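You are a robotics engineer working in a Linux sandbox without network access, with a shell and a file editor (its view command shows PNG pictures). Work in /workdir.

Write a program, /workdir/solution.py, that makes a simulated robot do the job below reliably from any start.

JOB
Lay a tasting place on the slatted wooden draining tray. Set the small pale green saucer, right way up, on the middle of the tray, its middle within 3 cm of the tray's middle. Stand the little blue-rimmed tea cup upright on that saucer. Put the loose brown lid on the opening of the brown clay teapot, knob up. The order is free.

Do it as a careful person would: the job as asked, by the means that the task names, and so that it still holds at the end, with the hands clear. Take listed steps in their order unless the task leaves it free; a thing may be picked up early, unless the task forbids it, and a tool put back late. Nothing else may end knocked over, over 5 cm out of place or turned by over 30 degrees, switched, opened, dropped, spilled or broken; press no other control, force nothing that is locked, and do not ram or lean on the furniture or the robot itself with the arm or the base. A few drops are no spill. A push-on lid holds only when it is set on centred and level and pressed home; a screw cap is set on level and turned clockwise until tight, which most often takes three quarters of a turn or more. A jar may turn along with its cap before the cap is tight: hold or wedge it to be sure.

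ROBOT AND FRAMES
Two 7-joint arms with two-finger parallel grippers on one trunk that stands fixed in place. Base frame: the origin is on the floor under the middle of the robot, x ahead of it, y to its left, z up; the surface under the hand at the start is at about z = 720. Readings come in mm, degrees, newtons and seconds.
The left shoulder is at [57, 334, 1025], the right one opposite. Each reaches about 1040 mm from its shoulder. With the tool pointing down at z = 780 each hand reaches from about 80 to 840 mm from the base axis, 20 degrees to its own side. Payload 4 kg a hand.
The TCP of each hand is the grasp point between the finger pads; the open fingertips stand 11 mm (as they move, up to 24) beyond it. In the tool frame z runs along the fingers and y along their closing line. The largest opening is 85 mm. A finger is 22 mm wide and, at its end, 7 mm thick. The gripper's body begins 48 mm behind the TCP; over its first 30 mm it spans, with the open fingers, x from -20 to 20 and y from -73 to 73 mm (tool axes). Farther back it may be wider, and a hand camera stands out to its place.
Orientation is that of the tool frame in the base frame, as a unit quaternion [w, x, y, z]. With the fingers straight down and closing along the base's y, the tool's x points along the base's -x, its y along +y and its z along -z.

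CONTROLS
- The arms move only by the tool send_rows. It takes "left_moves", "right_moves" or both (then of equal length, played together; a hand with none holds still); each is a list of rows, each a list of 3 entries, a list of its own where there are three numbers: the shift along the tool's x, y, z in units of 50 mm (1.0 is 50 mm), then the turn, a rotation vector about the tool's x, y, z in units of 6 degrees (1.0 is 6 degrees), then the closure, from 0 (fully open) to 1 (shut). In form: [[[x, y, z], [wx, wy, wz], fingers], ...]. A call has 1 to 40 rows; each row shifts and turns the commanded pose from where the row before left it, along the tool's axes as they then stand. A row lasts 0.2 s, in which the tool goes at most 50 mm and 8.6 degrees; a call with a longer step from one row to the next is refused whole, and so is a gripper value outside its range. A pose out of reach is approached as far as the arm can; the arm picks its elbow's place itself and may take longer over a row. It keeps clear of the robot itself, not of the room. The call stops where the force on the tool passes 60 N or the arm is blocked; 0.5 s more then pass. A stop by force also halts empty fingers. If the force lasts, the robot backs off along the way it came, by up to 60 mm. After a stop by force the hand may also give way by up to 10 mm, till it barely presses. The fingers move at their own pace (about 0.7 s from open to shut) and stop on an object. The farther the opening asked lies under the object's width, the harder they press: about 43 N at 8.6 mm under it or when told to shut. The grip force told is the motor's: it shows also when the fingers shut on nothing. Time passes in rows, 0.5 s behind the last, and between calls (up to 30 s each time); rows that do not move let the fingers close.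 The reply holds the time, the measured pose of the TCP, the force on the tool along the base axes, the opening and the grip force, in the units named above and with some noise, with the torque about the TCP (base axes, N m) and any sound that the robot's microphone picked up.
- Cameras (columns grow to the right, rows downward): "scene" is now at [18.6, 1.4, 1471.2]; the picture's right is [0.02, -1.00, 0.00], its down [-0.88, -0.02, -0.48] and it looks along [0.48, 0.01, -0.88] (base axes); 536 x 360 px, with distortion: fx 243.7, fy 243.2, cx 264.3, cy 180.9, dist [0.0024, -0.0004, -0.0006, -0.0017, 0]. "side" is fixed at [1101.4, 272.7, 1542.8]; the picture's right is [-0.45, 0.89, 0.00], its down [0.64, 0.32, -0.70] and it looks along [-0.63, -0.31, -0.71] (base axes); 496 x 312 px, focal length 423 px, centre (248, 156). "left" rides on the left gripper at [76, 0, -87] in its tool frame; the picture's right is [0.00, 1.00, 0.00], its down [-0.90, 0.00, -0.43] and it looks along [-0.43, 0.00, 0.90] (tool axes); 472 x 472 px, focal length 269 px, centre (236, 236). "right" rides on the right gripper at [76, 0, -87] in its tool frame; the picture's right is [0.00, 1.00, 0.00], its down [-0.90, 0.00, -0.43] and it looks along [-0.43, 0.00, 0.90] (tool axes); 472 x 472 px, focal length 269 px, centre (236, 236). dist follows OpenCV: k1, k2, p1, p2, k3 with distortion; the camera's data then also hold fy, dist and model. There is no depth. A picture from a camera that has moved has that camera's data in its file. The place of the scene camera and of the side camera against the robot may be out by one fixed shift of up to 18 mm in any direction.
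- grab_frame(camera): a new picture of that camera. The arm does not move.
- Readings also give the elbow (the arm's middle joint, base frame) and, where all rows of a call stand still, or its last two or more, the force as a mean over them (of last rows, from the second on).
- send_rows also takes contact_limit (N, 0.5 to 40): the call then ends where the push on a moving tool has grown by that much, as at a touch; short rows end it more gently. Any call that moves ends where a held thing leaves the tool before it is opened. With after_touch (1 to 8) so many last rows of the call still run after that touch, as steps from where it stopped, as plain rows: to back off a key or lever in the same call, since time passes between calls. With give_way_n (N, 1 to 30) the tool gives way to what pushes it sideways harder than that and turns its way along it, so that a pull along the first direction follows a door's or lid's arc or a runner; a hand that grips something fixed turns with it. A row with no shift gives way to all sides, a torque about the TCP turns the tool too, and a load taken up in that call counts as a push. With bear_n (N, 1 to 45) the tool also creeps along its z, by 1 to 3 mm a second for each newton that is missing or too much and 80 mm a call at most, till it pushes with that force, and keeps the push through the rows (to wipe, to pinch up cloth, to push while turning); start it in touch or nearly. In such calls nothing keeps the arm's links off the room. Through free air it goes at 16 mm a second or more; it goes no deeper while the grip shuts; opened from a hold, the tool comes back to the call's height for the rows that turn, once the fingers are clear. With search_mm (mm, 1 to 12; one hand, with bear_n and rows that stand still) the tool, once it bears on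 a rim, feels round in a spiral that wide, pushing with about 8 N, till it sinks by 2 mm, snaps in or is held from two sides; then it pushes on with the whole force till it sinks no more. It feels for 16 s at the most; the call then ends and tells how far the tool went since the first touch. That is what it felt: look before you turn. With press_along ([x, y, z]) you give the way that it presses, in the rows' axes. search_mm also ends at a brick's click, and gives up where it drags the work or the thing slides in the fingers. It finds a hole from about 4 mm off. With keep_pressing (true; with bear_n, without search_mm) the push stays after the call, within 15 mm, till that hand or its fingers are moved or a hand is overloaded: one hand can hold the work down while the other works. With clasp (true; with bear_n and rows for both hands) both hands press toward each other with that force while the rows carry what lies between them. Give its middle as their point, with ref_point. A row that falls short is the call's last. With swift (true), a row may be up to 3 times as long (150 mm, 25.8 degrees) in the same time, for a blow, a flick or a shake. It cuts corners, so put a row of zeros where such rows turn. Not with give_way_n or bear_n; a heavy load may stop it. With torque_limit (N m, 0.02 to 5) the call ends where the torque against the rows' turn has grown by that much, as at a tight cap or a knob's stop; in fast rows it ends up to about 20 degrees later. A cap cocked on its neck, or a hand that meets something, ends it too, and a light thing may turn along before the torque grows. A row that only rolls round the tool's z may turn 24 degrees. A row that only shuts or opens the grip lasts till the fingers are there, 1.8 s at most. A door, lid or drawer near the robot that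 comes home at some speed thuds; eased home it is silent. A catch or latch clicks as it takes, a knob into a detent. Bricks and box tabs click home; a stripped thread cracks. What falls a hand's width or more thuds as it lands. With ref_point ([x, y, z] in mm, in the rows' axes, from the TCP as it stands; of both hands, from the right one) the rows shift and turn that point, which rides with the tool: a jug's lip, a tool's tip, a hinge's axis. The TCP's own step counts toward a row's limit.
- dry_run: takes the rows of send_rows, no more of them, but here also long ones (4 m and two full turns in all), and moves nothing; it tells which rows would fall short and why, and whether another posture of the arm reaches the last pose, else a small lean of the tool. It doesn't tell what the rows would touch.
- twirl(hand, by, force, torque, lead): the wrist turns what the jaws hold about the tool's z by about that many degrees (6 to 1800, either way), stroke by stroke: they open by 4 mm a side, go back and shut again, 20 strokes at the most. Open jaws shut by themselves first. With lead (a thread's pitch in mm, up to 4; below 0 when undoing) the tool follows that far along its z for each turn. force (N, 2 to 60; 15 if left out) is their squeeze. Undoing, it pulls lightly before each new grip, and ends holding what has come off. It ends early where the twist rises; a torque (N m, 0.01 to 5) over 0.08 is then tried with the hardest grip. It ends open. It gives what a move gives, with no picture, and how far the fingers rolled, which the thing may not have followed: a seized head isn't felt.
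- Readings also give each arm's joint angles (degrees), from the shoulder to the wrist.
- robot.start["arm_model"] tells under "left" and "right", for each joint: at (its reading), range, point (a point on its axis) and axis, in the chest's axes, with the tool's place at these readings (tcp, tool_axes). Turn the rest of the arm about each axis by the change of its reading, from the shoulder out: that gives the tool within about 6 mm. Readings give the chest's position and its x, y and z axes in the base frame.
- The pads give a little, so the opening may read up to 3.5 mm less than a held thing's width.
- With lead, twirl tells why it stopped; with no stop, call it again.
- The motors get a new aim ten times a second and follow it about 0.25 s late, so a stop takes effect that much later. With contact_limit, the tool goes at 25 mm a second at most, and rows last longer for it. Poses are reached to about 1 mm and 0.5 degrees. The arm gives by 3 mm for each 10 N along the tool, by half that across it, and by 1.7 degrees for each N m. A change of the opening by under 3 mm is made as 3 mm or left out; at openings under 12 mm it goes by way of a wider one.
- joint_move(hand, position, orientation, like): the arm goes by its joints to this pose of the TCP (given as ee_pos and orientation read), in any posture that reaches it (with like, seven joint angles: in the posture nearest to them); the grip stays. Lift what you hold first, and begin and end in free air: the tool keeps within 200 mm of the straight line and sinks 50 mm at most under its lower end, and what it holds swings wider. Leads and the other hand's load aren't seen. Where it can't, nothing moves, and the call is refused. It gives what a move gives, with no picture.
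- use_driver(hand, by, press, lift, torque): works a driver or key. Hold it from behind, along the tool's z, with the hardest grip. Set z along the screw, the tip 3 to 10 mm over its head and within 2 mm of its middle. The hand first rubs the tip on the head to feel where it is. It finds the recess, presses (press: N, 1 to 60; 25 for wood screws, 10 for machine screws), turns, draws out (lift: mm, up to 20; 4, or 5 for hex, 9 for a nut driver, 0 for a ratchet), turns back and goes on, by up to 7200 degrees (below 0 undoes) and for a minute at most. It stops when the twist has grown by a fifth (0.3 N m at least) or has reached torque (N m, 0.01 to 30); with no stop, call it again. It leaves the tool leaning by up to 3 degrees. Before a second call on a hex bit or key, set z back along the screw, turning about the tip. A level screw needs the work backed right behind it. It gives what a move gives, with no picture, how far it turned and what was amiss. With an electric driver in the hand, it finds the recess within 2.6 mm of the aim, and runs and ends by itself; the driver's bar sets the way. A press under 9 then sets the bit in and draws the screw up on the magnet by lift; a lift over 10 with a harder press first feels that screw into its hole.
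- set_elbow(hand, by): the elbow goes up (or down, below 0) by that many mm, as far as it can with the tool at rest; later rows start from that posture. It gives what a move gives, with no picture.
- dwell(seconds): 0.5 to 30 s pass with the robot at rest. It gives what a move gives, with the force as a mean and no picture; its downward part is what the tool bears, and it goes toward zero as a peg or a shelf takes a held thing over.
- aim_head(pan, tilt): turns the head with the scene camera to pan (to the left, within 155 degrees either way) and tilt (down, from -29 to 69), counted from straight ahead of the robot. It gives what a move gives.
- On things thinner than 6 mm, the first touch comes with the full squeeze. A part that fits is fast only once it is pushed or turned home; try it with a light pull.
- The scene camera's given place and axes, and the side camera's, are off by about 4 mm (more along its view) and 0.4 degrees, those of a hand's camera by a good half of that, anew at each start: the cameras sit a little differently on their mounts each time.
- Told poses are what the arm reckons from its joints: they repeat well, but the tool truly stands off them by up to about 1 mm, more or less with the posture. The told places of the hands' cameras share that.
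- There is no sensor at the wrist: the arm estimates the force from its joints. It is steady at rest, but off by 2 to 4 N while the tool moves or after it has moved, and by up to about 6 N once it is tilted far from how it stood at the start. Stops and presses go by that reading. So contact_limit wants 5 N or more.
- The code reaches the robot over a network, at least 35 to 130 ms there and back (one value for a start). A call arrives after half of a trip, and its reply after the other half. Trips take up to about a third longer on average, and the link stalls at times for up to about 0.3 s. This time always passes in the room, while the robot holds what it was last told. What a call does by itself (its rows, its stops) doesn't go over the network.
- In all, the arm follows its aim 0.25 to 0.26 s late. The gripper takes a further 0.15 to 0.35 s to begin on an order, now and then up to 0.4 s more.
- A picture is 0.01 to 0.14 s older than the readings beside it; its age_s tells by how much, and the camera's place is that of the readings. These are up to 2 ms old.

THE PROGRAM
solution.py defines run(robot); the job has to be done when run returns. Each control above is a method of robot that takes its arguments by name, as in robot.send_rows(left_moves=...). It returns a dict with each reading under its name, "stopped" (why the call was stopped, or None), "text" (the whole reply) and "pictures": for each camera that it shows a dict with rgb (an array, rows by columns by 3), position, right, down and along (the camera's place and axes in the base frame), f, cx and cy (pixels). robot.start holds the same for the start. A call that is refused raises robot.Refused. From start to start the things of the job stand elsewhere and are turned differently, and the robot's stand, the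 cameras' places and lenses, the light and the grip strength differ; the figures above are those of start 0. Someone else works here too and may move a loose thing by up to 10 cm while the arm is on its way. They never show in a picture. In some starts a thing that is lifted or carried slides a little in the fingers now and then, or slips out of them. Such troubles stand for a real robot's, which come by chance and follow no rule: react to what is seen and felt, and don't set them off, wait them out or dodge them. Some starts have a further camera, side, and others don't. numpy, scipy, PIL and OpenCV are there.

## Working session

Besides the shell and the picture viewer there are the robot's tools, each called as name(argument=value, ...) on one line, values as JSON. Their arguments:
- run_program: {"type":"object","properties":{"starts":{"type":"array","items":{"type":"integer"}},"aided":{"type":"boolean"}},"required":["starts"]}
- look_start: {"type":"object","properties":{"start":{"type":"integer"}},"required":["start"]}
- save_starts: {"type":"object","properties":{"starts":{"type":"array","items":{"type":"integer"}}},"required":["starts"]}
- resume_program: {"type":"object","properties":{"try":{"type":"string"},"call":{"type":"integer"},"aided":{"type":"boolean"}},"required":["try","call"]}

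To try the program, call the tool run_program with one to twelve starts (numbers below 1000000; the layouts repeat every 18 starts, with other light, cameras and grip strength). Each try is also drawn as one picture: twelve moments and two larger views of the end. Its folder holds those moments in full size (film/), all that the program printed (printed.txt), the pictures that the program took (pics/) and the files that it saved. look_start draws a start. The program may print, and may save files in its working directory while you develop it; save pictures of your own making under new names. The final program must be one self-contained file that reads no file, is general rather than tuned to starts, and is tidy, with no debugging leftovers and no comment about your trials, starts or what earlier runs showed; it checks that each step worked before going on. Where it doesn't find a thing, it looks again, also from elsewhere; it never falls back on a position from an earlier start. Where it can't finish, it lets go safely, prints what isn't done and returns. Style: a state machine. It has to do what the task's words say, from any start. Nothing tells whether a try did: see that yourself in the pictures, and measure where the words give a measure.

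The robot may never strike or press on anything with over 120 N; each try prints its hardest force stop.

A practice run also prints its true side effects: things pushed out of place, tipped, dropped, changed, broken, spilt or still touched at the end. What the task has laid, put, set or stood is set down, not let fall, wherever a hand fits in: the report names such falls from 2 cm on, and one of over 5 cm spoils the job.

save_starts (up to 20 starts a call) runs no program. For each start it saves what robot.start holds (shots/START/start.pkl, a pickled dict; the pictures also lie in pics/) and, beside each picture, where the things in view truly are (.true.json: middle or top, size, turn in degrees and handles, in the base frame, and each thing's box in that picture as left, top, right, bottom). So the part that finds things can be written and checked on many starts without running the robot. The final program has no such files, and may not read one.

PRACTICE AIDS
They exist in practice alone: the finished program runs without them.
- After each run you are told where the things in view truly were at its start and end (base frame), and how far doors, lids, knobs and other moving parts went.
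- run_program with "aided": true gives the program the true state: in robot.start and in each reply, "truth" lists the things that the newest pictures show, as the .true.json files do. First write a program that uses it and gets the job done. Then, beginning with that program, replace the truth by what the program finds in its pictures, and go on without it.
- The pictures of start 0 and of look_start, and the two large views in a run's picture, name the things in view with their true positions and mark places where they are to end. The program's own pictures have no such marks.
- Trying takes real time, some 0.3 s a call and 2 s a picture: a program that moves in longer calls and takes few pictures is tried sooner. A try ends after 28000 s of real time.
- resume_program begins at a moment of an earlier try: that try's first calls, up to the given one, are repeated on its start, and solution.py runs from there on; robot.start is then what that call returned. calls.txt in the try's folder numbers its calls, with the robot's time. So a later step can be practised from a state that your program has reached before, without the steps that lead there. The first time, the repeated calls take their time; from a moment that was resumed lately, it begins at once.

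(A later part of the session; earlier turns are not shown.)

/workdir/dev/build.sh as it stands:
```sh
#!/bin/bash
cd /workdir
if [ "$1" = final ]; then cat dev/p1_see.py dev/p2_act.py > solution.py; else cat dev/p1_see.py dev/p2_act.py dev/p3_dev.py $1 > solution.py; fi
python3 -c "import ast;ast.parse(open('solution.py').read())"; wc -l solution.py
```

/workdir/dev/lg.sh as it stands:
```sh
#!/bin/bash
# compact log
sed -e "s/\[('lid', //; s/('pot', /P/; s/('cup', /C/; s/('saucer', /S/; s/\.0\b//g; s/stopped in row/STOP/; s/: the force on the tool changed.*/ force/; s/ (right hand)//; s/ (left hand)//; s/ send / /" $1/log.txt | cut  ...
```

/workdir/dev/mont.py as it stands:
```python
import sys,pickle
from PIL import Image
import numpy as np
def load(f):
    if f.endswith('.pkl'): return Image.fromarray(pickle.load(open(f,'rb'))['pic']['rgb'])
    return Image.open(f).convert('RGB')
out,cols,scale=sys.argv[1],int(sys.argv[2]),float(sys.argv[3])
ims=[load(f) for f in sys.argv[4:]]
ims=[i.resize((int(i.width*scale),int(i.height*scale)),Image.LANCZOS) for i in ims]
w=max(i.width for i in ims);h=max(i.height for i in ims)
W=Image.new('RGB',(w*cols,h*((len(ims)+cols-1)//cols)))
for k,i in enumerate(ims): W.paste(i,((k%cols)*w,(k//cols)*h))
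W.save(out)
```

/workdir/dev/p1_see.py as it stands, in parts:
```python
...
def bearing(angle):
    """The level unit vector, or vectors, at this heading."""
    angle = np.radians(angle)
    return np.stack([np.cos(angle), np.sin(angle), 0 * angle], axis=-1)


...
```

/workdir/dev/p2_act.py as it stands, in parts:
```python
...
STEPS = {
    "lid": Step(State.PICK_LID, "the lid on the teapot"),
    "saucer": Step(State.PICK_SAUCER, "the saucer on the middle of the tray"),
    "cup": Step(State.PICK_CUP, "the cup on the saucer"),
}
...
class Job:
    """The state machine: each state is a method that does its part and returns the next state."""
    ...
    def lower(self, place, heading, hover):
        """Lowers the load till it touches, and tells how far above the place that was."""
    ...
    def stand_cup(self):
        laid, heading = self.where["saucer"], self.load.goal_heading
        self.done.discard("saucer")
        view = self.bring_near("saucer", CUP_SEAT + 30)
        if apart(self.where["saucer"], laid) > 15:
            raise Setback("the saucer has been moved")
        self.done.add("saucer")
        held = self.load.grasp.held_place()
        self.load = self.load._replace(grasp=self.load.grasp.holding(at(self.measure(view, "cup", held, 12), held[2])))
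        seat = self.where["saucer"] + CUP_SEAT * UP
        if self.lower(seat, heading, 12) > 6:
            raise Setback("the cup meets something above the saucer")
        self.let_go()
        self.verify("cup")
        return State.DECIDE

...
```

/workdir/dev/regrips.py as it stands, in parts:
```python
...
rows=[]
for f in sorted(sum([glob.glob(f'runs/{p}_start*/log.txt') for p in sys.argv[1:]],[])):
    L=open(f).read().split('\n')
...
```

run_program(starts=[402,403,404,405,406,407,1008,1009,1010,1011,1012,1013])

```text
start 402: the program ran to its end; ended at 301 s after 149 calls; force stops 0; side effects: none; picture: runs/025_start402/film.png
truly, at the start (base frame, mm): saucer middle [494.0, -316.0, 726.0], turned -24.0 degrees; slatted tea tray top top [787.0, -50.0, 755.0], turned -90.0 degrees; tea cup middle [487.0, -86.0, 741.0], turned -34.0 degrees; teapot lid middle [487.0, 271.0, 740.0], turned -95.0 degrees; clay teapot middle [729.0, 421.0, 760.0], turned -88.0 degrees; leaf dish middle [867.0, 320.0, 738.0], turned -90.0 degrees; slatted tea tray middle [787.0, -50.0, 737.0], turned -90.0 degrees
truly, at the end (base frame, mm): saucer middle [782.0, -53.0, 761.0], turned -77.0 degrees; slatted tea tray top top [787.0, -50.0, 755.0], turned -90.0 degrees; tea cup middle [781.0, -53.0, 788.0], turned -14.0 degrees; teapot lid middle [729.0, 419.0, 809.0], turned -81.0 degrees; clay teapot middle [729.0, 421.0, 760.0], turned -88.0 degrees; tea cloth middle [612.0, -571.0, 723.0], its own corners [[464.0, -450.0, 723.0], [488.0, -709.0, 724.0], [750.0, -689.0, 724.0], [726.0, -430.0, 726.0]], 100% lying open
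STAND_CUP: stopped in row 6 (left hand): the held thing left the tool; the commanded pose is now the measured one
STAND_CUP: the cup meets something above the saucer

start 403: the program ran to its end; ended at 167 s after 86 calls; force stops 0; side effects: none; picture: runs/025_start403/film.png
truly, at the start (base frame, mm): saucer middle [447.0, -379.0, 726.0], turned -84.0 degrees; slatted tea tray top top [742.0, -150.0, 755.0], turned -90.0 degrees; tea cup middle [446.0, -55.0, 741.0], turned 113.0 degrees; teapot lid middle [416.0, 184.0, 740.0], turned 148.0 degrees; clay teapot middle [584.0, 277.0, 760.0], turned -59.0 degrees; slatted tea tray middle [742.0, -150.0, 737.0], turned -90.0 degrees; leaf dish middle [822.0, 220.0, 738.0], turned -90.0 degrees
truly, at the end (base frame, mm): saucer middle [733.0, -145.0, 761.0], turned -8.0 degrees; slatted tea tray top top [742.0, -150.0, 755.0], turned -90.0 degrees; tea cup middle [734.0, -144.0, 788.0], turned 93.0 degrees; teapot lid middle [584.0, 276.0, 809.0], turned 164.0 degrees; clay teapot middle [584.0, 277.0, 760.0], turned -59.0 degrees; tea cloth middle [562.0, -671.0, 723.0], its own corners [[414.0, -550.0, 723.0], [438.0, -809.0, 724.0], [700.0, -789.0, 724.0], [676.0, -530.0, 726.0]], 100% lying open

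start 404: the program ran to its end; ended at 160 s after 82 calls; force stops 0; side effects: none; picture: runs/025_start404/film.png
truly, at the start (base frame, mm): saucer middle [450.0, -294.0, 726.0], turned -42.0 degrees; slatted tea tray top top [739.0, -100.0, 755.0], turned -90.0 degrees; tea cup middle [496.0, 101.0, 741.0], turned -12.0 degrees; teapot lid middle [512.0, 6.0, 740.0], turned 86.0 degrees; clay teapot middle [461.0, 268.0, 760.0], turned -136.0 degrees; slatted tea tray middle [739.0, -100.0, 737.0], turned -90.0 degrees; leaf dish middle [819.0, 270.0, 738.0], turned -90.0 degrees
truly, at the end (base frame, mm): saucer middle [737.0, -108.0, 761.0], turned -83.0 degrees; slatted tea tray top top [739.0, -100.0, 755.0], turned -90.0 degrees; tea cup middle [738.0, -108.0, 788.0], turned -52.0 degrees; teapot lid middle [459.0, 266.0, 809.0], turned 112.0 degrees; clay teapot middle [461.0, 268.0, 760.0], turned -136.0 degrees; tea cloth middle [562.0, -621.0, 723.0], its own corners [[414.0, -500.0, 723.0], [438.0, -759.0, 724.0], [700.0, -738.0, 724.0], [676.0, -480.0, 726.0]], 100% lying open

start 405: the program ran to its end; ended at 201 s after 101 calls; force stops 0; side effects: none; picture: runs/025_start405/film.png
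truly, at the start (base frame, mm): saucer middle [487.0, -222.0, 726.0], turned -171.0 degrees; slatted tea tray top top [759.0, -50.0, 755.0], turned -90.0 degrees; tea cup middle [474.0, -25.0, 741.0], turned -156.0 degrees; teapot lid middle [389.0, 182.0, 740.0], turned 163.0 degrees; clay teapot middle [561.0, 444.0, 760.0], turned 16.0 degrees; leaf dish middle [839.0, 320.0, 738.0], turned -90.0 degrees; slatted tea tray middle [759.0, -50.0, 737.0], turned -90.0 degrees
truly, at the end (base frame, mm): saucer middle [751.0, -52.0, 761.0], turned 121.0 degrees; slatted tea tray top top [759.0, -50.0, 755.0], turned -90.0 degrees; tea cup middle [751.0, -52.0, 788.0], turned -139.0 degrees; teapot lid middle [565.0, 444.0, 809.0], turned -155.0 degrees; clay teapot middle [561.0, 444.0, 760.0], turned 16.0 degrees; tea cloth middle [562.0, -571.0, 723.0], its own corners [[414.0, -450.0, 723.0], [438.0, -709.0, 724.0], [700.0, -689.0, 724.0], [676.0, -430.0, 726.0]], 100% lying open
PICK_LID: the lid is not where it was

start 406: the program ran to its end; ended at 167 s after 82 calls; force stops 0; side effects: none; picture: runs/025_start406/film.png
truly, at the start (base frame, mm): saucer middle [488.0, -379.0, 726.0], turned -7.0 degrees; slatted tea tray top top [754.0, -100.0, 755.0], turned -90.0 degrees; tea cup middle [400.0, 106.0, 741.0], turned -30.0 degrees; teapot lid middle [552.0, -99.0, 740.0], turned -148.0 degrees; clay teapot middle [461.0, 282.0, 760.0], turned 104.0 degrees; leaf dish middle [834.0, 270.0, 738.0], turned -90.0 degrees; slatted tea tray middle [754.0, -100.0, 737.0], turned -90.0 degrees
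truly, at the end (base frame, mm): saucer middle [744.0, -104.0, 761.0], turned -47.0 degrees; slatted tea tray top top [754.0, -100.0, 755.0], turned -90.0 degrees; tea cup middle [744.0, -104.0, 788.0], turned -63.0 degrees; teapot lid middle [459.0, 285.0, 809.0], turned -113.0 degrees; clay teapot middle [461.0, 282.0, 760.0], turned 104.0 degrees; tea cloth middle [562.0, -621.0, 723.0], its own corners [[414.0, -500.0, 723.0], [438.0, -759.0, 724.0], [700.0, -739.0, 724.0], [676.0, -480.0, 726.0]], 100% lying open

start 407: the program ran to its end; ended at 157 s after 81 calls; force stops 0; side effects: none; picture: runs/025_start407/film.png
truly, at the start (base frame, mm): saucer middle [405.0, -198.0, 726.0], turned -70.0 degrees; slatted tea tray top top [700.0, -29.0, 755.0], turned -90.0 degrees; tea cup middle [384.0, 3.0, 741.0], turned 76.0 degrees; teapot lid middle [483.0, 164.0, 740.0], turned -52.0 degrees; clay teapot middle [568.0, 400.0, 760.0], turned -166.0 degrees; slatted tea tray middle [700.0, -29.0, 737.0], turned -90.0 degrees; leaf dish middle [780.0, 341.0, 738.0], turned -90.0 degrees
truly, at the end (base frame, mm): saucer middle [695.0, -25.0, 761.0], turned -3.0 degrees; slatted tea tray top top [700.0, -29.0, 755.0], turned -90.0 degrees; tea cup middle [695.0, -25.0, 788.0], turned 32.0 degrees; teapot lid middle [564.0, 399.0, 809.0], turned -22.0 degrees; clay teapot middle [568.0, 400.0, 760.0], turned -166.0 degrees; tea cloth middle [562.0, -621.0, 723.0], its own corners [[414.0, -500.0, 723.0], [438.0, -759.0, 724.0], [700.0, -739.0, 724.0], [676.0, -480.0, 726.0]], 100% lying open

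start 1008: the program ran to its end; ended at 160 s after 84 calls; force stops 0; side effects: none; picture: runs/025_start1008/film.png
truly, at the start (base frame, mm): saucer middle [523.0, -409.0, 726.0], turned 74.0 degrees; slatted tea tray top top [772.0, -100.0, 755.0], turned -90.0 degrees; tea cup middle [529.0, 114.0, 741.0], turned 126.0 degrees; teapot lid middle [416.0, 117.0, 740.0], turned -5.0 degrees; clay teapot middle [547.0, 313.0, 760.0], turned 115.0 degrees; slatted tea tray middle [772.0, -100.0, 737.0], turned -90.0 degrees; leaf dish middle [852.0, 270.0, 738.0], turned -90.0 degrees
truly, at the end (base frame, mm): saucer middle [766.0, -105.0, 761.0], turned 75.0 degrees; slatted tea tray top top [772.0, -100.0, 755.0], turned -90.0 degrees; tea cup middle [766.0, -106.0, 788.0], turned 101.0 degrees; teapot lid middle [546.0, 316.0, 809.0], turned 23.0 degrees; clay teapot middle [547.0, 313.0, 760.0], turned 115.0 degrees; tea cloth middle [562.0, -621.0, 723.0], its own corners [[414.0, -500.0, 723.0], [438.0, -759.0, 724.0], [700.0, -739.0, 724.0], [676.0, -480.0, 726.0]], 100% lying open

start 1009: the program ran to its end; ended at 188 s after 96 calls; force stops 0; side effects: none; picture: runs/025_start1009/film.png
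truly, at the start (base frame, mm): saucer middle [414.0, -250.0, 726.0], turned -51.0 degrees; slatted tea tray top top [639.0, -50.0, 755.0], turned -90.0 degrees; tea cup middle [419.0, -85.0, 741.0], turned 68.0 degrees; teapot lid middle [417.0, 54.0, 740.0], turned 4.0 degrees; clay teapot middle [427.0, 332.0, 760.0], turned 90.0 degrees; leaf dish middle [719.0, 320.0, 738.0], turned -90.0 degrees; slatted tea tray middle [639.0, -50.0, 737.0], turned -90.0 degrees; tea cloth middle [562.0, -571.0, 723.0], its own corners [[414.0, -450.0, 723.0], [438.0, -709.0, 724.0], [700.0, -688.0, 724.0], [676.0, -430.0, 726.0]], 100% lying open
truly, at the end (base frame, mm): saucer middle [637.0, -57.0, 761.0], turned -97.0 degrees; slatted tea tray top top [639.0, -50.0, 755.0], turned -90.0 degrees; tea cup middle [637.0, -60.0, 788.0], turned 79.0 degrees; teapot lid middle [426.0, 336.0, 809.0], turned 45.0 degrees; clay teapot middle [427.0, 332.0, 760.0], turned 90.0 degrees; tea cloth middle [562.0, -571.0, 723.0], its own corners [[414.0, -450.0, 723.0], [438.0, -709.0, 724.0], [700.0, -688.0, 724.0], [676.0, -430.0, 726.0]], 100% lying open
PICK_LID: the lid is not where it was

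start 1010: the program ran to its end; ended at 181 s after 98 calls; force stops 0; side effects: none; picture: runs/025_start1010/film.png
truly, at the start (base frame, mm): saucer middle [578.0, -127.0, 726.0], turned 7.0 degrees; slatted tea tray top top [826.0, -50.0, 755.0], turned -90.0 degrees; tea cup middle [496.0, 95.0, 741.0], turned -144.0 degrees; teapot lid middle [602.0, 102.0, 740.0], turned -10.0 degrees; clay teapot middle [485.0, 355.0, 760.0], turned 159.0 degrees; slatted tea tray middle [826.0, -50.0, 737.0], turned -90.0 degrees
truly, at the end (base frame, mm): saucer middle [842.0, -44.0, 761.0], turned -41.0 degrees; slatted tea tray top top [826.0, -50.0, 755.0], turned -90.0 degrees; tea cup middle [842.0, -43.0, 788.0], turned -169.0 degrees; teapot lid middle [483.0, 355.0, 809.0], turned 16.0 degrees; clay teapot middle [485.0, 355.0, 760.0], turned 159.0 degrees; tea cloth middle [612.0, -571.0, 723.0], its own corners [[464.0, -450.0, 723.0], [488.0, -709.0, 724.0], [750.0, -689.0, 724.0], [726.0, -430.0, 726.0]], 100% lying open
PICK_SAUCER: stopped in row 10 (right hand): the held thing left the tool; the commanded pose is now the measured one

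start 1011: the program ran to its end; ended at 153 s after 84 calls; force stops 0; side effects: none; picture: runs/025_start1011/film.png
truly, at the start (base frame, mm): saucer middle [449.0, -335.0, 726.0], turned 99.0 degrees; slatted tea tray top top [700.0, -231.0, 755.0], turned -90.0 degrees; tea cup middle [471.0, -452.0, 741.0], turned 96.0 degrees; teapot lid middle [471.0, -75.0, 740.0], turned 10.0 degrees; clay teapot middle [495.0, 321.0, 760.0], turned -94.0 degrees; slatted tea tray middle [700.0, -231.0, 737.0], turned -90.0 degrees
truly, at the end (base frame, mm): saucer middle [704.0, -230.0, 761.0], turned 150.0 degrees; slatted tea tray top top [700.0, -231.0, 755.0], turned -90.0 degrees; tea cup middle [705.0, -230.0, 788.0], turned 45.0 degrees; teapot lid middle [495.0, 317.0, 809.0], turned 52.0 degrees; clay teapot middle [495.0, 321.0, 760.0], turned -94.0 degrees; tea cloth middle [562.0, -671.0, 723.0], its own corners [[414.0, -550.0, 723.0], [438.0, -809.0, 724.0], [700.0, -789.0, 724.0], [676.0, -530.0, 726.0]], 100% lying open

start 1012: the program ran to its end; ended at 176 s after 86 calls; force stops 0; side effects: none; picture: runs/025_start1012/film.png
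truly, at the start (base frame, mm): saucer middle [638.0, -403.0, 726.0], turned 28.0 degrees; slatted tea tray top top [746.0, -100.0, 755.0], turned -90.0 degrees; tea cup middle [406.0, -122.0, 741.0], turned -158.0 degrees; teapot lid middle [429.0, 46.0, 740.0], turned 83.0 degrees; clay teapot middle [608.0, 341.0, 760.0], turned -139.0 degrees; slatted tea tray middle [746.0, -100.0, 737.0], turned -90.0 degrees
truly, at the end (base frame, mm): saucer middle [744.0, -107.0, 761.0], turned 25.0 degrees; slatted tea tray top top [746.0, -100.0, 755.0], turned -90.0 degrees; tea cup middle [745.0, -107.0, 788.0], turned -169.0 degrees; teapot lid middle [605.0, 339.0, 809.0], turned 121.0 degrees; clay teapot middle [608.0, 341.0, 760.0], turned -139.0 degrees; tea cloth middle [562.0, -621.0, 723.0], its own corners [[414.0, -500.0, 723.0], [438.0, -759.0, 724.0], [700.0, -738.0, 724.0], [676.0, -480.0, 726.0]], 100% lying open

start 1013: the program ran to its end; ended at 163 s after 83 calls; force stops 0; side effects: none; picture: runs/025_start1013/film.png
truly, at the start (base frame, mm): saucer middle [412.0, -270.0, 726.0], turned 61.0 degrees; slatted tea tray top top [700.0, 6.0, 755.0], turned -90.0 degrees; tea cup middle [509.0, -49.0, 741.0], turned -172.0 degrees; teapot lid middle [490.0, 217.0, 740.0], turned -26.0 degrees; clay teapot middle [441.0, 396.0, 760.0], turned 152.0 degrees; slatted tea tray middle [700.0, 6.0, 737.0], turned -90.0 degrees; leaf dish middle [780.0, 376.0, 738.0], turned -90.0 degrees
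truly, at the end (base frame, mm): saucer middle [698.0, 2.0, 761.0], turned 31.0 degrees; slatted tea tray top top [700.0, 6.0, 755.0], turned -90.0 degrees; tea cup middle [697.0, 2.0, 788.0], turned -146.0 degrees; teapot lid middle [439.0, 397.0, 809.0], turned -2.0 degrees; clay teapot middle [441.0, 396.0, 760.0], turned 152.0 degrees; tea cloth middle [562.0, -571.0, 723.0], its own corners [[414.0, -450.0, 723.0], [438.0, -709.0, 724.0], [700.0, -689.0, 724.0], [676.0, -430.0, 726.0]], 100% lying open
```

View /workdir/runs/025_start402/film.png

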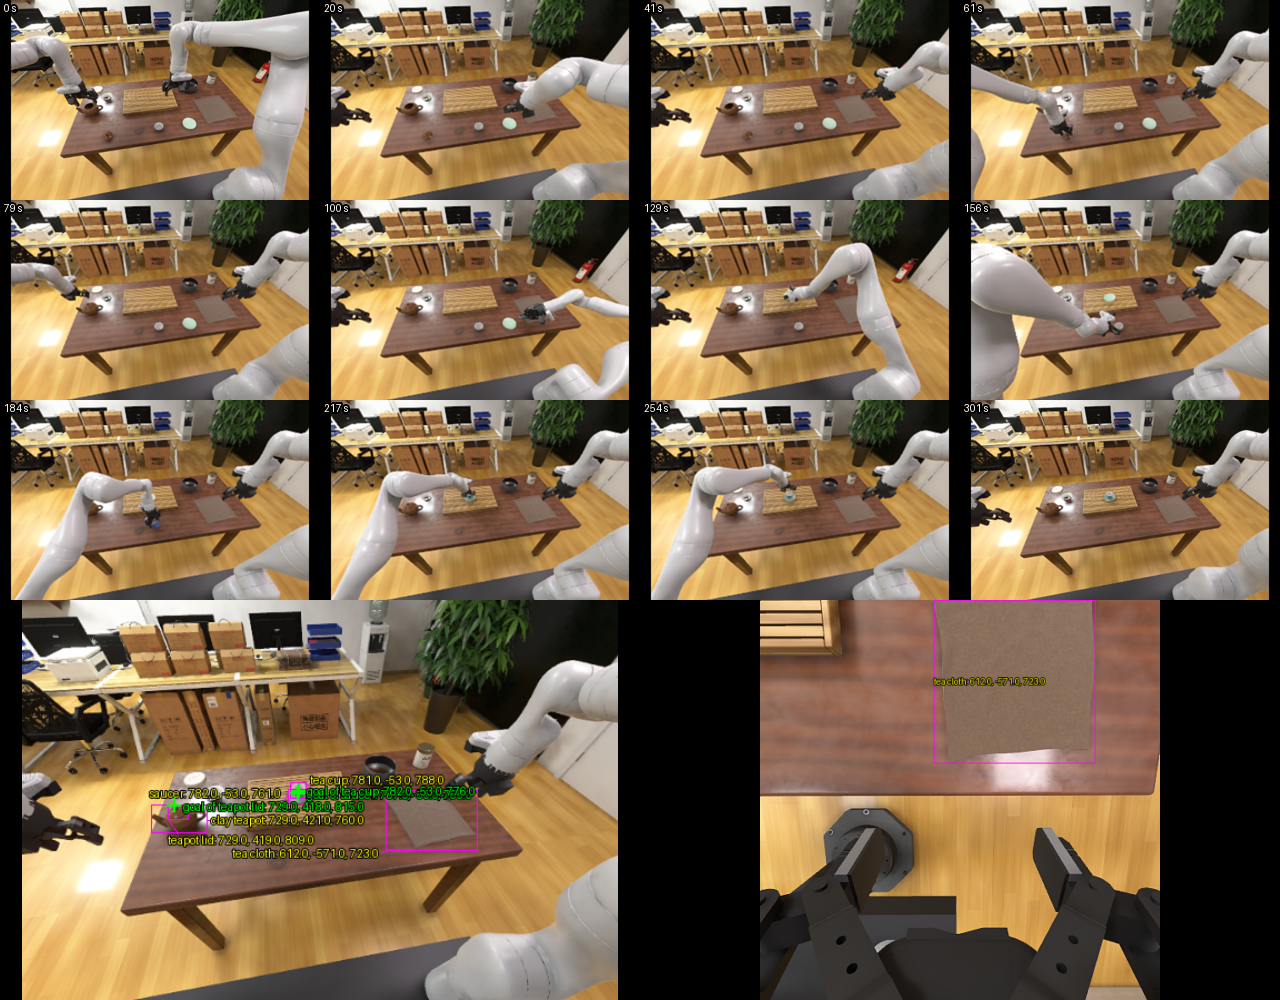

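```bash
cd /workdir && cp solution.py dev/final_v1.py && ls runs/025_start402/pics | tr '\n' ' '; sed -n 62,150p runs/025_start402/calls.txt | cut -c1-110
```

```text
000_left.json 000_left.png 000_right.json 000_right.png 000_scene.json 000_scene.png 000_side.json 000_side.png 008_right.json 008_right.png 011_right.json 011_right.png 014_left.json 014_left.png 017_left.json 017_left.png 019_left.json 019_left.png 022_left.json 022_left.png 025_right.json 025_right.png 028_right.json 028_right.png 031_right.json 031_right.png 036_left.json 036_left.png 040_left.json 040_left.png 045_left.json 045_left.png 053_left.json 053_left.png 055_left.json 055_left.png 058_left.json 058_left.png 069_right.json 069_right.png 091_right.json 091_right.png 093_right.json 093_right.png 098_left.json 098_left.png 101_left.json 101_left.png 108_left.json 108_left.png 111_left.json 111_left.png 113_left.json 113_left.png 126_left.json 126_left.png 129_left.json 129_left.png 133_left.json 133_left.png 137_left.json 137_left.png 149_left.json 149_left.png 152_left.json 152_left.png 155_left.json 155_left.png 160_left.json 160_left.png 172_right.json 172_right.png 175_left.json 175_left.png 177_left.json 177_left.png 181_right.json 181_right.png 62 122.4 s send_rows
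63 124.4 s send_rows
64 129.0 s send_rows
65 135.2 s send_rows
66 137.3 s send_rows
67 139.5 s send_rows
68 140.9 s send_rows
69 145.4 s send_rows
70 145.5 s grab_frame
71 148.0 s send_rows
72 148.1 s grab_frame
73 151.9 s send_rows
74 152.1 s dry_run
75 156.1 s send_rows
76 156.2 s grab_frame
77 157.8 s send_rows
78 160.8 s send_rows
79 160.9 s grab_frame
80 163.1 s send_rows
81 164.7 s send_rows
82 166.7 s send_rows
83 168.4 s send_rows
84 171.2 s send_rows
85 171.4 s grab_frame
86 173.8 s send_rows
87 173.8 s grab_frame
88 175.5 s send_rows
89 175.6 s grab_frame
90 176.0 s dry_run
91 178.9 s send_rows
92 181.9 s send_rows
93 184.0 s send_rows
94 187.8 s send_rows
95 189.2 s send_rows
96 192.2 s send_rows
97 193.6 s send_rows
98 195.0 s send_rows
99 197.6 s send_rows
100 197.7 s grab_frame
101 198.3 s dry_run
102 200.9 s send_rows
103 201.0 s grab_frame
104 202.6 s send_rows
105 205.4 s send_rows
106 205.6 s grab_frame
107 207.7 s send_rows
108 209.5 s send_rows
109 212.1 s send_rows
110 212.3 s grab_frame
111 214.7 s send_rows
112 216.8 s send_rows
113 217.9 s send_rows
114 220.9 s send_rows
115 224.7 s send_rows
116 226.3 s send_rows
117 227.7 s send_rows
118 229.1 s send_rows
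119 231.5 s send_rows
120 231.6 s grab_frame
121 232.2 s dry_run
122 234.8 s send_rows
123 234.9 s grab_frame
124 236.5 s send_rows
125 239.3 s send_rows
126 239.4 s grab_frame
127 241.6 s send_rows
128 243.4 s send_rows
129 245.8 s send_rows
130 245.9 s grab_frame
131 248.4 s send_rows
132 251.3 s send_rows
133 252.9 s send_rows
134 254.4 s send_rows
135 258.8 s send_rows
136 263.5 s send_rows
137 264.4 s send_rows
138 273.8 s joint_move
139 277.6 s send_rows
140 277.7 s grab_frame
141 281.6 s send_rows
142 284.1 s send_rows
143 284.2 s grab_frame
144 288.0 s send_rows
145 288.1 s grab_frame
146 292.7 s send_rows
147 296.6 s send_rows
148 296.7 s grab_frame
149 300.6 s send_rows
```

```bash
cd /workdir/runs/025_start402/pics && python3 /workdir/dev/mont.py /tmp/m.png 4 0.8 113_left.png 126_left.png 133_left.png 137_left.png 149_left.png 152_left.png 155_left.png 160_left.png
```

```text
(no output)
```

View /tmp/m.png

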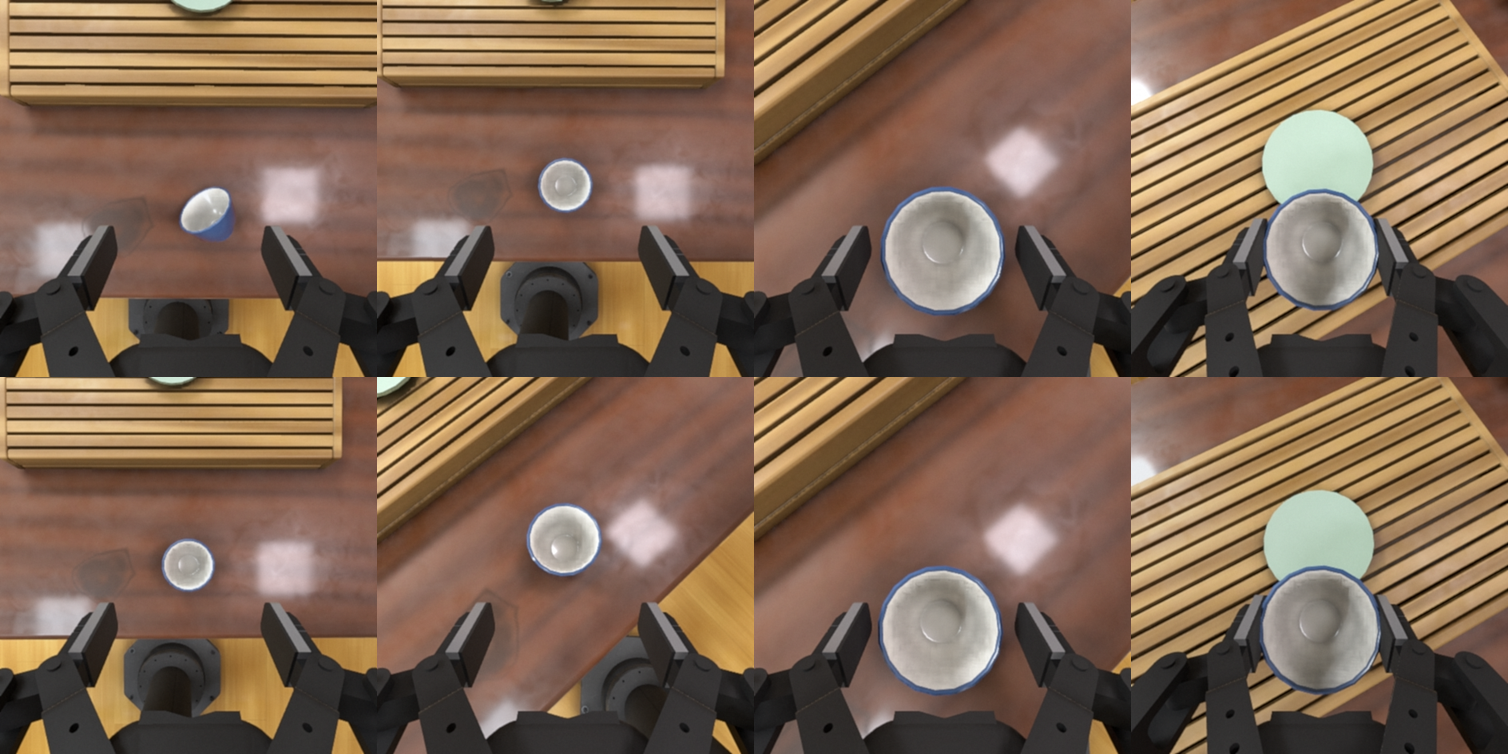

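```bash
cd /workdir && for f in runs/0{18,22,24}_start*/log.txt; do awk '/^STATE/{s=$2} s=="stand_cup" && /MEAS cup/{m=$0} s=="stand_cup" && /GAP cup/{print FILENAME, m, $3}' $f; done | sed -e 's/runs\///; s/\/log.txt//; s/  */ /g' | cut -c1-130; for f in runs/0{18,24}_start*/log.txt; do grep -h "GAP lid" $f | tr '\n' ';' | sed -e 's/GAP lid//g; s/xyerr[^;]*//g; s/  */ /g'; done
```

```text
018_start200 MEAS cup [751.5 -73.8 793.2] exp [750.9 -74.8 797.5] ([753.0, -73.0, 819.0], 0) -0.3
018_start201 MEAS cup [ 627.1 -235.9 793.5] exp [ 627.5 -238.2 796.2] ([629.0, -238.0, 817.0], 1) 0.2
018_start202 MEAS cup [682.4 -66.6 791.2] exp [682.8 -66. 795.8] ([682.0, -66.0, 818.0], 0) -0.1
018_start203 MEAS cup [638.3 -28.3 805.5] exp [638.9 -27.7 797. ] ([638.0, -27.0, 818.0], 0) 0.0
018_start204 MEAS cup [715. -17.1 801.6] exp [717.4 -19.1 796.7] ([716.0, -18.0, 818.0], 1) 0.1
018_start205 MEAS cup [ 670.6 -155.1 795.8] exp [ 671.8 -157.7 796.3] ([671.0, -158.0, 818.0], 1) 0.0
018_start206 MEAS cup [ 667.3 -121.5 799.1] exp [ 666.9 -120.6 797.9] ([666.0, -123.0, 820.0], 0) 0.1
018_start207 MEAS cup [692.2 -6.7 798.1] exp [691.6 -7.7 795.2] ([692.0, -9.0, 816.0], 4) 1.3
018_start208 MEAS cup [ 693.8 -126.4 802.6] exp [ 694.7 -126.5 795.2] ([692.0, -127.0, 816.0], 0) 0.2
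018_start209 MEAS cup [634.1 12.6 794.4] exp [633.4 11.9 795.8] ([634.0, 11.0, 817.0], 0) 0.1
018_start210 MEAS cup [ 635.9 -106.8 798.3] exp [ 636.2 -107.1 796.6] ([634.0, -108.0, 818.0], 0) 0.1
022_start230 MEAS cup [642.7 -89.3 791.6] exp [641.6 -89.9 796.9] ([642.0, -89.0, 818.0], 0) 0.5
022_start234 MEAS cup [ 701.1 -126.6 796.9] exp [ 701.3 -127.1 797. ] ([703.0, -127.0, 818.0], 1) 0.2
022_start238 MEAS cup [ 683.8 -114. 792.8] exp [ 683.5 -112.9 797.3] ([684.0, -113.0, 819.0], 1) 0.0
022_start240 MEAS cup [721.5 -20. 793.4] exp [722.2 -19.4 796.2] ([722.0, -20.0, 818.0], 0) 0.2
022_start241 MEAS cup [ 674.8 -173.9 796.4] exp [ 675.4 -173.6 797.6] ([674.0, -173.0, 819.0], 0) 0.2
022_start242 MEAS cup [ 669.6 -124. 795.6] exp [ 669.1 -122.8 797. ] ([670.0, -123.0, 818.0], 0) 0.1
022_start243 MEAS cup [689. -73.4 799.8] exp [691. -75.5 796.8] ([690.0, -75.0, 819.0], 1) -0.9
022_start244 MEAS cup [ 685.4 -123.3 794.4] exp [ 686. -123.3 797.3] ([685.0, -124.0, 819.0], 1) -0.1
022_start245 MEAS cup [635.2 -55.3 794.8] exp [635.5 -55.7 796.2] ([636.0, -56.0, 818.0], 1) -0.1
022_start246 MEAS cup [634.5 -44.4 802.7] exp [635.3 -42.5 798.6] ([636.0, -41.0, 820.0], 0) -0.2
024_start300 MEAS cup [ 638.7 -103.4 793.1] exp [ 639.5 -103.7 796.1] ([638.0, -105.0, 817.0], 0) 0.2
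024_start301 MEAS cup [636. -44.9 800.5] exp [636.9 -44.9 797.9] ([638.0, -44.0, 819.0], 0) 0.1
024_start302 MEAS cup [640.1 -89.3 792.5] exp [639.6 -90.8 796.6] ([638.0, -89.0, 818.0], 0) 0.2
024_start303 MEAS cup [ 576.2 -132.4 796.7] exp [ 577.2 -130.9 797.9] ([576.0, -132.0, 819.0], 0) 0.1
024_start304 MEAS cup [ 640.8 -123.4 800.8] exp [ 643.4 -126. 797.4] ([643.0, -126.0, 819.0], 4) 0.1
024_start305 MEAS cup [546. -97.3 793.2] exp [545.8 -98.1 797.5] ([546.0, -99.0, 819.0], 0) 0.0
024_start306 MEAS cup [ 700.5 -125. 800.5] exp [ 700.5 -126. 798. ] ([702.0, -126.0, 819.0], 0) 0.1
024_start307 MEAS cup [580.2 -18.1 795.8] exp [581.4 -18. 796.3] ([581.0, -19.0, 818.0], 0) 0.2
024_start308 MEAS cup [756.6 -76.5 798. ] exp [756.7 -76. 795.9] ([757.0, -76.0, 817.0], 0) 0.0
024_start309 MEAS cup [ 635.7 -240.8 794.8] exp [ 635.8 -239.4 798.8] ([636.0, -240.0, 816.0], 1) 4.3
024_start310 MEAS cup [687.5 -69.3 796.7] exp [687.8 -69.8 796.6] ([686.0, -71.0, 818.0], 0) -0.7
024_start311 MEAS cup [631.9 -24.3 799.8] exp [631.7 -23.9 795.5] ([632.0, -24.0, 818.0], 0) -0.1
 -0.4 ; 0.0 ; 0.1 ; 0.2 ; 0.6 ; 0.7 ; 0.0 ; 1.9 ; 0.1 ; 0.1 ; -0.2 ; 0.0 ; 0.1 ; 0.3 ; 0.0 ; -0.3 ; 0.1 ; 0.3 ; -0.1 ; -0.1 ; 0.3 ; 3.0 ; 9.8 ; 3.0 ; 0.1 ; 0.1 ;
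```

```bash
cd /workdir && for f in runs/0{12,13,14,18,19,20,22,23,24}_start*/log.txt; do grep -H -B3 -E "^ +[0-9]+ send.*left the tool" $f | grep -v -E "PIC|MEAS|SPOT|dry" | tail -4 | sed -e 's/runs\///; s/\/log.txt//; s/F \[[^]]*\]//; s/stopped in row/S/; s/ (.* hand).*//; s/ send//; s/  */ /g' | awk '{k=$1; $1=""; printf "%s%s |", (NR==1?k:""), $0} END{if(NR)print ""}'; done | cut -c1-260
```

```text
012_start17- 236 right t475 [361.3, -234.4, 816.9] w 10.8 n 2 | 237 right t478 [375.2, -300.6, 783.7] w 10.8 n 13 | lay_saucer call 237 | 238 right t480 [376.2, -300.9, 855.0] w 0.0 n 8 S 8 |
013_start11- 228 left t368 [416.7, -147.7, 748.7] w 19.8 n 8 | 229 left t370 [416.7, -147.7, 749.5] w 6.1 n 2 | 231 left t374 [403.3, -209.4, 829.0] w 0.0 n 23 S 20 |
013_start17- 75 right t139 [364.7, -14.4, 773.0] w 19.6 n 2 | seat_lid call 75 | 76 right t141 [364.6, -14.2, 825.5] w 0.0 n 6 S 6 |
-- | 72 right t138 [449.1, -361.9, 748.5] w 20.4 n 8 | 73 right t140 [449.2, -361.7, 749.1] w 6.5 n 2 | 75 right t143 [455.8, -332.0, 812.4] w 0.0 n 23 S 13 |
014_start1- 20 left t42 [413.8, 50.6, 771.1] w 19.3 n 2 | seat_lid call 20 | 21 left t44 [414.6, 50.8, 824.0] w 0.0 n 6 S 6 |
018_start210- 81 right t161 [555.1, -233.5, 782.2] w 20.1 n 1 | 82 right t163 [563.9, -216.5, 782.8] w 20.1 n 7 | 83 right t165 [563.6, -214.9, 782.3] w 6.8 n 2 | 85 right t168 [598.4, -154.4, 865.3] w 0.0 n 14 S 13 |
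-- | 106 left t187 [549.5, -109.5, 835.3] w 4.7 n 13 | recover call 106 | 107 left t189 [550.9, -108.1, 846.0] w 0.0 n 8 S 8 |
019_start216- 30 right t61 [548.1, -372.8, 814.3] w 10.9 n 2 | 31 right t64 [506.9, -427.3, 782.0] w 10.9 n 14 | lay_saucer call 31 | 32 right t66 [506.2, -426.9, 837.9] w 0.0 n 7 S 7 |
020_start219- 23 right t52 [439.8, -293.6, 748.3] w 20.4 n 10 | 24 right t54 [439.9, -293.5, 748.4] w 6.8 n 2 | 26 right t55 [444.7, -311.5, 799.7] w 0.0 n 13 S 5 |
-- | 84 right t174 [700.4, -199.6, 783.9] w 19.6 n 10 | 85 right t175 [700.4, -199.3, 784.8] w 6.4 n 2 | 87 right t179 [700.0, -133.5, 865.4] w 0.0 n 15 S 13 |
022_start243- 48 right t107 [474.8, -23.4, 761.5] w 62.0 n 2 | stand_cup call 48 | 49 right t108 [473.9, -23.7, 796.8] w 19.2 n 6 S 5 |
023_start248- 33 left t55 [426.2, 18.8, 771.8] w 19.7 n 2 | seat_lid call 33 | 34 left t57 [426.8, 18.9, 824.9] w 19.7 n 6 | 35 left t59 [457.2, 130.3, 824.7] w 0.0 n 6 S 6 |
023_start249- 38 left t71 [454.1, 230.9, 771.4] w 19.6 n 2 | seat_lid call 38 | 39 left t72 [453.4, 230.7, 812.5] w 0.0 n 10 S 5 |
-- | 83 left t146 [433.3, 67.9, 771.0] w 19.2 n 2 | seat_lid call 83 | 84 left t148 [433.9, 68.0, 822.2] w 0.0 n 6 S 6 |
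024_start307- 32 left t67 [420.4, 146.4, 770.8] w 20.0 n 2 | seat_lid call 32 | 33 left t69 [420.2, 146.5, 823.8] w 0.0 n 6 S 6 |
024_start308- 41 right t75 [539.6, -110.5, 748.3] w 20.0 n 11 | 42 right t77 [539.6, -109.3, 748.8] w 6.3 n 2 | 44 right t80 [586.8, -130.9, 825.5] w 0.0 n 14 S 11 |
024_start310- 66 right t126 [652.0, -361.7, 816.7] w 10.2 n 2 | 67 right t129 [627.3, -425.9, 782.6] w 10.2 n 14 | lay_saucer call 67 | 68 right t130 [626.9, -425.9, 827.4] w 0.0 n 7 S 5 |
```

```bash
cd /workdir && python3 - <<'E'
p='dev/p2_act.py'; s=open(p).read()
s=s.replace("""        if self.lower(seat, heading, 12) > 6:
""","""        if self.lower(seat, heading, 18) > 13:
""")
open(p,'w').write(s)
E
cat > dev/x_clear.py <<'E'

# dev: lay the saucer off the middle and notice it only in the review
del STEPS['lid']
_X = {'off': True}
_lay = Job.lay_saucer
def _lay_off(self):
    global SAUCER_SLACK
    if _X['off']:
        rng = np.random.default_rng(int(self.robot.start['left_ee_pos'][0] * 10))
        self.tray = self.tray._replace(middle=self.tray.middle + rng.uniform(35, 70) * bearing(rng.uniform(0, 360)))
        SAUCER_SLACK = 100
    return _lay(self)
Job.lay_saucer = _lay_off
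_rev = Job.review
def _review(self):
    global SAUCER_SLACK
    _X['off'] = False; SAUCER_SLACK = 20
    return _rev(self)
Job.review = _review
E
dev/build.sh dev/x_clear.py
```

```text
1227 solution.py
```

run_program(starts=[312,314,316,317,320,323], aided=true)

```text
start 312: the program ran to its end; ended at 296 s after 154 calls; force stops 0; side effects: none; picture: runs/026_start312/film.png
truly, at the start (base frame, mm): saucer middle [494.0, -316.0, 726.0], turned -23.0 degrees; slatted tea tray top top [787.0, -50.0, 755.0], turned -90.0 degrees; tea cup middle [487.0, -86.0, 741.0], turned -34.0 degrees; teapot lid middle [487.0, 271.0, 740.0], turned -95.0 degrees; clay teapot middle [729.0, 421.0, 760.0], turned -88.0 degrees; slatted tea tray middle [787.0, -50.0, 737.0], turned -90.0 degrees
truly, at the end (base frame, mm): saucer middle [797.0, -44.0, 761.0], turned 116.0 degrees; slatted tea tray top top [787.0, -50.0, 755.0], turned -90.0 degrees; tea cup middle [800.0, -43.0, 788.0], turned -11.0 degrees; teapot lid middle [487.0, 271.0, 740.0], turned -95.0 degrees; clay teapot middle [729.0, 421.0, 760.0], turned -88.0 degrees; tea cloth middle [612.0, -571.0, 723.0], its own corners [[464.0, -450.0, 723.0], [488.0, -709.0, 724.0], [750.0, -688.0, 724.0], [726.0, -430.0, 726.0]], 100% lying open
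PICK_SAUCER: stopped in row 15 (right hand): the held thing left the tool; the commanded pose is now the measured one

start 314: the program ran to its end; ended at 255 s after 133 calls; force stops 0; side effects: none; picture: runs/026_start314/film.png
truly, at the start (base frame, mm): saucer middle [450.0, -294.0, 726.0], turned -42.0 degrees; slatted tea tray top top [739.0, -100.0, 755.0], turned -90.0 degrees; tea cup middle [496.0, 101.0, 741.0], turned -12.0 degrees; teapot lid middle [512.0, 6.0, 740.0], turned 86.0 degrees; clay teapot middle [461.0, 268.0, 760.0], turned -136.0 degrees; slatted tea tray middle [739.0, -100.0, 737.0], turned -90.0 degrees; leaf dish middle [819.0, 270.0, 738.0], turned -90.0 degrees
truly, at the end (base frame, mm): saucer middle [734.0, -100.0, 761.0], turned -9.0 degrees; slatted tea tray top top [739.0, -100.0, 755.0], turned -90.0 degrees; tea cup middle [737.0, -99.0, 788.0], turned -50.0 degrees; teapot lid middle [512.0, 6.0, 740.0], turned 86.0 degrees; clay teapot middle [461.0, 268.0, 760.0], turned -136.0 degrees; tea cloth middle [562.0, -621.0, 723.0], its own corners [[414.0, -500.0, 723.0], [438.0, -759.0, 724.0], [700.0, -739.0, 724.0], [676.0, -480.0, 726.0]], 100% lying open

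start 316: the program ran to its end; ended at 328 s after 179 calls; force stops 0; side effects: none; picture: runs/026_start316/film.png
truly, at the start (base frame, mm): saucer middle [488.0, -379.0, 726.0], turned -7.0 degrees; slatted tea tray top top [754.0, -100.0, 755.0], turned -90.0 degrees; tea cup middle [400.0, 106.0, 741.0], turned -30.0 degrees; teapot lid middle [552.0, -99.0, 740.0], turned -148.0 degrees; clay teapot middle [461.0, 282.0, 760.0], turned 104.0 degrees; leaf dish middle [834.0, 270.0, 738.0], turned -90.0 degrees; slatted tea tray middle [754.0, -100.0, 737.0], turned -90.0 degrees
truly, at the end (base frame, mm): saucer middle [769.0, -101.0, 761.0], turned -17.0 degrees; slatted tea tray top top [754.0, -100.0, 755.0], turned -90.0 degrees; tea cup middle [769.0, -100.0, 788.0], turned -52.0 degrees; teapot lid middle [552.0, -99.0, 740.0], turned -148.0 degrees; clay teapot middle [461.0, 282.0, 760.0], turned 104.0 degrees; tea cloth middle [562.0, -621.0, 723.0], its own corners [[414.0, -500.0, 723.0], [438.0, -759.0, 724.0], [700.0, -739.0, 724.0], [676.0, -480.0, 726.0]], 100% lying open
PICK_CUP: the cup is not where it was
STAND_CUP: the cup meets something above the saucer

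start 317: the program ran to its end; ended at 273 s after 143 calls; force stops 0; side effects: none; picture: runs/026_start317/film.png
truly, at the start (base frame, mm): saucer middle [405.0, -198.0, 726.0], turned -70.0 degrees; slatted tea tray top top [700.0, -29.0, 755.0], turned -90.0 degrees; tea cup middle [384.0, 3.0, 741.0], turned 76.0 degrees; teapot lid middle [483.0, 164.0, 740.0], turned -52.0 degrees; clay teapot middle [568.0, 400.0, 760.0], turned -166.0 degrees; slatted tea tray middle [700.0, -29.0, 737.0], turned -90.0 degrees; leaf dish middle [780.0, 341.0, 738.0], turned -90.0 degrees
truly, at the end (base frame, mm): saucer middle [712.0, -22.0, 761.0], turned -98.0 degrees; slatted tea tray top top [700.0, -29.0, 755.0], turned -90.0 degrees; tea cup middle [713.0, -22.0, 788.0], turned 60.0 degrees; teapot lid middle [483.0, 164.0, 740.0], turned -52.0 degrees; clay teapot middle [568.0, 400.0, 760.0], turned -166.0 degrees; tea cloth middle [562.0, -621.0, 723.0], its own corners [[414.0, -500.0, 723.0], [438.0, -759.0, 724.0], [700.0, -738.0, 724.0], [676.0, -480.0, 726.0]], 100% lying open

start 320: the program ran to its end; ended at 264 s after 134 calls; force stops 0; side effects: none; picture: runs/026_start320/film.png
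truly, at the start (base frame, mm): saucer middle [406.0, -314.0, 726.0], turned 122.0 degrees; slatted tea tray top top [700.0, -125.0, 755.0], turned -90.0 degrees; tea cup middle [389.0, -167.0, 741.0], turned 77.0 degrees; teapot lid middle [476.0, 94.0, 740.0], turned -179.0 degrees; clay teapot middle [581.0, 333.0, 760.0], turned -159.0 degrees; slatted tea tray middle [700.0, -125.0, 737.0], turned -90.0 degrees; leaf dish middle [780.0, 245.0, 738.0], turned -90.0 degrees
truly, at the end (base frame, mm): saucer middle [694.0, -121.0, 761.0], turned 146.0 degrees; slatted tea tray top top [700.0, -125.0, 755.0], turned -90.0 degrees; tea cup middle [695.0, -122.0, 788.0], turned 98.0 degrees; teapot lid middle [476.0, 94.0, 740.0], turned -179.0 degrees; clay teapot middle [581.0, 333.0, 760.0], turned -159.0 degrees; tea cloth middle [562.0, -621.0, 723.0], its own corners [[414.0, -500.0, 723.0], [438.0, -759.0, 724.0], [700.0, -739.0, 724.0], [676.0, -480.0, 726.0]], 100% lying open

start 323: the program ran to its end; ended at 285 s after 147 calls; force stops 0; side effects: none; picture: runs/026_start323/film.png
truly, at the start (base frame, mm): saucer middle [347.0, -373.0, 726.0], turned -61.0 degrees; slatted tea tray top top [587.0, -150.0, 755.0], turned -90.0 degrees; tea cup middle [376.0, -185.0, 741.0], turned 9.0 degrees; teapot lid middle [363.0, -11.0, 740.0], turned -152.0 degrees; clay teapot middle [383.0, 280.0, 760.0], turned -118.0 degrees; leaf dish middle [667.0, 220.0, 738.0], turned -90.0 degrees; slatted tea tray middle [587.0, -150.0, 737.0], turned -90.0 degrees; wrapped tea cake middle [807.0, 330.0, 730.0], turned -70.0 degrees
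truly, at the end (base frame, mm): saucer middle [589.0, -160.0, 761.0], turned -53.0 degrees; slatted tea tray top top [587.0, -150.0, 755.0], turned -90.0 degrees; tea cup middle [591.0, -161.0, 788.0], turned 0.0 degrees; teapot lid middle [363.0, -11.0, 740.0], turned -152.0 degrees; clay teapot middle [383.0, 280.0, 760.0], turned -118.0 degrees; tea cloth middle [512.0, -671.0, 723.0], its own corners [[364.0, -550.0, 723.0], [388.0, -809.0, 724.0], [650.0, -788.0, 724.0], [626.0, -530.0, 726.0]], 100% lying open
PICK_CUP: the cup is not where it was
```

```bash
cd /workdir && dev/lg.sh runs/026_start316 170 | grep -B22 -A12 "meets something" | cut -c1-175; grep -c "STATE clear_cup" runs/026_*/log.txt
```

```text
STATE pick_cup call 136
  137 right t264 [421.6, 22.3, 908.7] F [1.3, -1, 1.4] w 85.2 n 9 
  PIC 138 32_pick_cup.pkl right ([552, -99, 740], 0)), P([461, 282, 760], 0)), C([456, 23, 741], 0)), S([769, -101, 761], 0))]
  SPOT cup True [456.1  21.7 720. ] ([456, 23, 741], 0) None
  LOAD cup right roll 180 tilt 25 hd 42 18
  140 right t267 [406.2, -22.2, 824.8] F [-0.8, -2.4, 0.4] w 85.2 n 10 
  PIC 141 33_pick_cup.pkl right ([552, -99, 740], 0)), P([461, 282, 760], 0)), C([456, 23, 741], 0)), S([769, -101, 761], 0))]
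  MEAS cup [455.5  24.5 722.6] exp [456.1  21.7 720. ] ([456, 23, 741], 0)
  142 right t269 [454.7, 24.7, 814.3] F [0.9, -1.5, 1.3] w 85.2 n 5 
  143 right t271 [456.6, 24.4, 761] F [-0.7, -0.6, 1.2] w 85.2 n 11 
  PIC 144 34_pick_cup.pkl right ([552, -99, 740], 0)), P([461, 282, 760], 0)), C([456, 23, 741], 0)), S([769, -101, 761], 0))]
  MEAS cup [455.1  24.1 721.6] exp [455.5  24.5 720. ] ([456, 23, 741], 0)
  145 right t274 [456.5, 24.4, 761.4] F [-0.1, -1.1, 0.9] w 60.8 n 2 
STATE stand_cup call 145
  146 right t275 [456.4, 23.9, 813.8] F [0.9, -0.4, -2.5] w 60.8 n 6 
  147 right t278 [705.8, -123.3, 839.3] F [-0.4, -1.8, -1.3] w 60.8 n 12 
  PIC 148 35_stand_cup.pkl right ([552, -99, 740], 0)), P([461, 282, 760], 0)), C([711, -124, 806], 15)), S([769, -101, 761], 0))]
  SPOT saucer True [ 769.4 -100.7  755. ] ([769, -101, 761], 0) 
  MEAS cup [ 704.3 -123.9  796.9] exp [ 705.  -122.8  797.9] ([711, -124, 806], 15)
  149 right t281 [770.8, -101, 825.8] F [-1.2, -1.8, 0.4] w 60.8 n 9 
  150 right t282 [770.9, -99.8, 824.9] F [-1.1, -2, 2.9] w 60.8 n 14 STOP 5 force
  GAP cup 16.5 xyerr [-0.   0.3]
PRINT STAND_CUP: the cup meets something above the saucer
STATE recover call 150
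  151 right t283 [770.2, -100.1, 825.9] F [0, -0.9, 0.4] w 60.8 n 1 
  152 right t287 [456.8, 25.9, 791.3] F [0, -0.7, 0.1] w 60.8 n 15 
  153 right t289 [457.6, 26.6, 777.9] F [-0.3, -1.3, 1.6] w 60.8 n 18 STOP 10 force
  154 right t291 [457.5, 26.1, 778.1] F [-0.3, 0.2, 2.4] w 85.2 n 2 
  155 right t292 [458, 25.9, 838.3] F [-1, -1.8, -1.7] w 85.2 n 4 
  156 right t293 [444.3, 14.8, 874] F [0.1, -2.5, 1.7] w 85.2 n 4 
STATE decide call 156
STATE pick_cup call 156
  157 right t296 [424.6, 25.9, 925.5] F [0.8, -0.8, 1] w 85.2 n 9 
  PIC 158 36_pick_cup.pkl right ([552, -99, 740], 0)), P([461, 282, 760], 0)), C([468, 29, 741], 0)), S([769, -101, 761], 0))]
  SPOT cup True [468.4  27.1 720. ] ([468, 29, 741], 0) None
runs/026_start312/log.txt:1
runs/026_start314/log.txt:1
runs/026_start316/log.txt:1
runs/026_start317/log.txt:1
runs/026_start320/log.txt:1
runs/026_start323/log.txt:1
```

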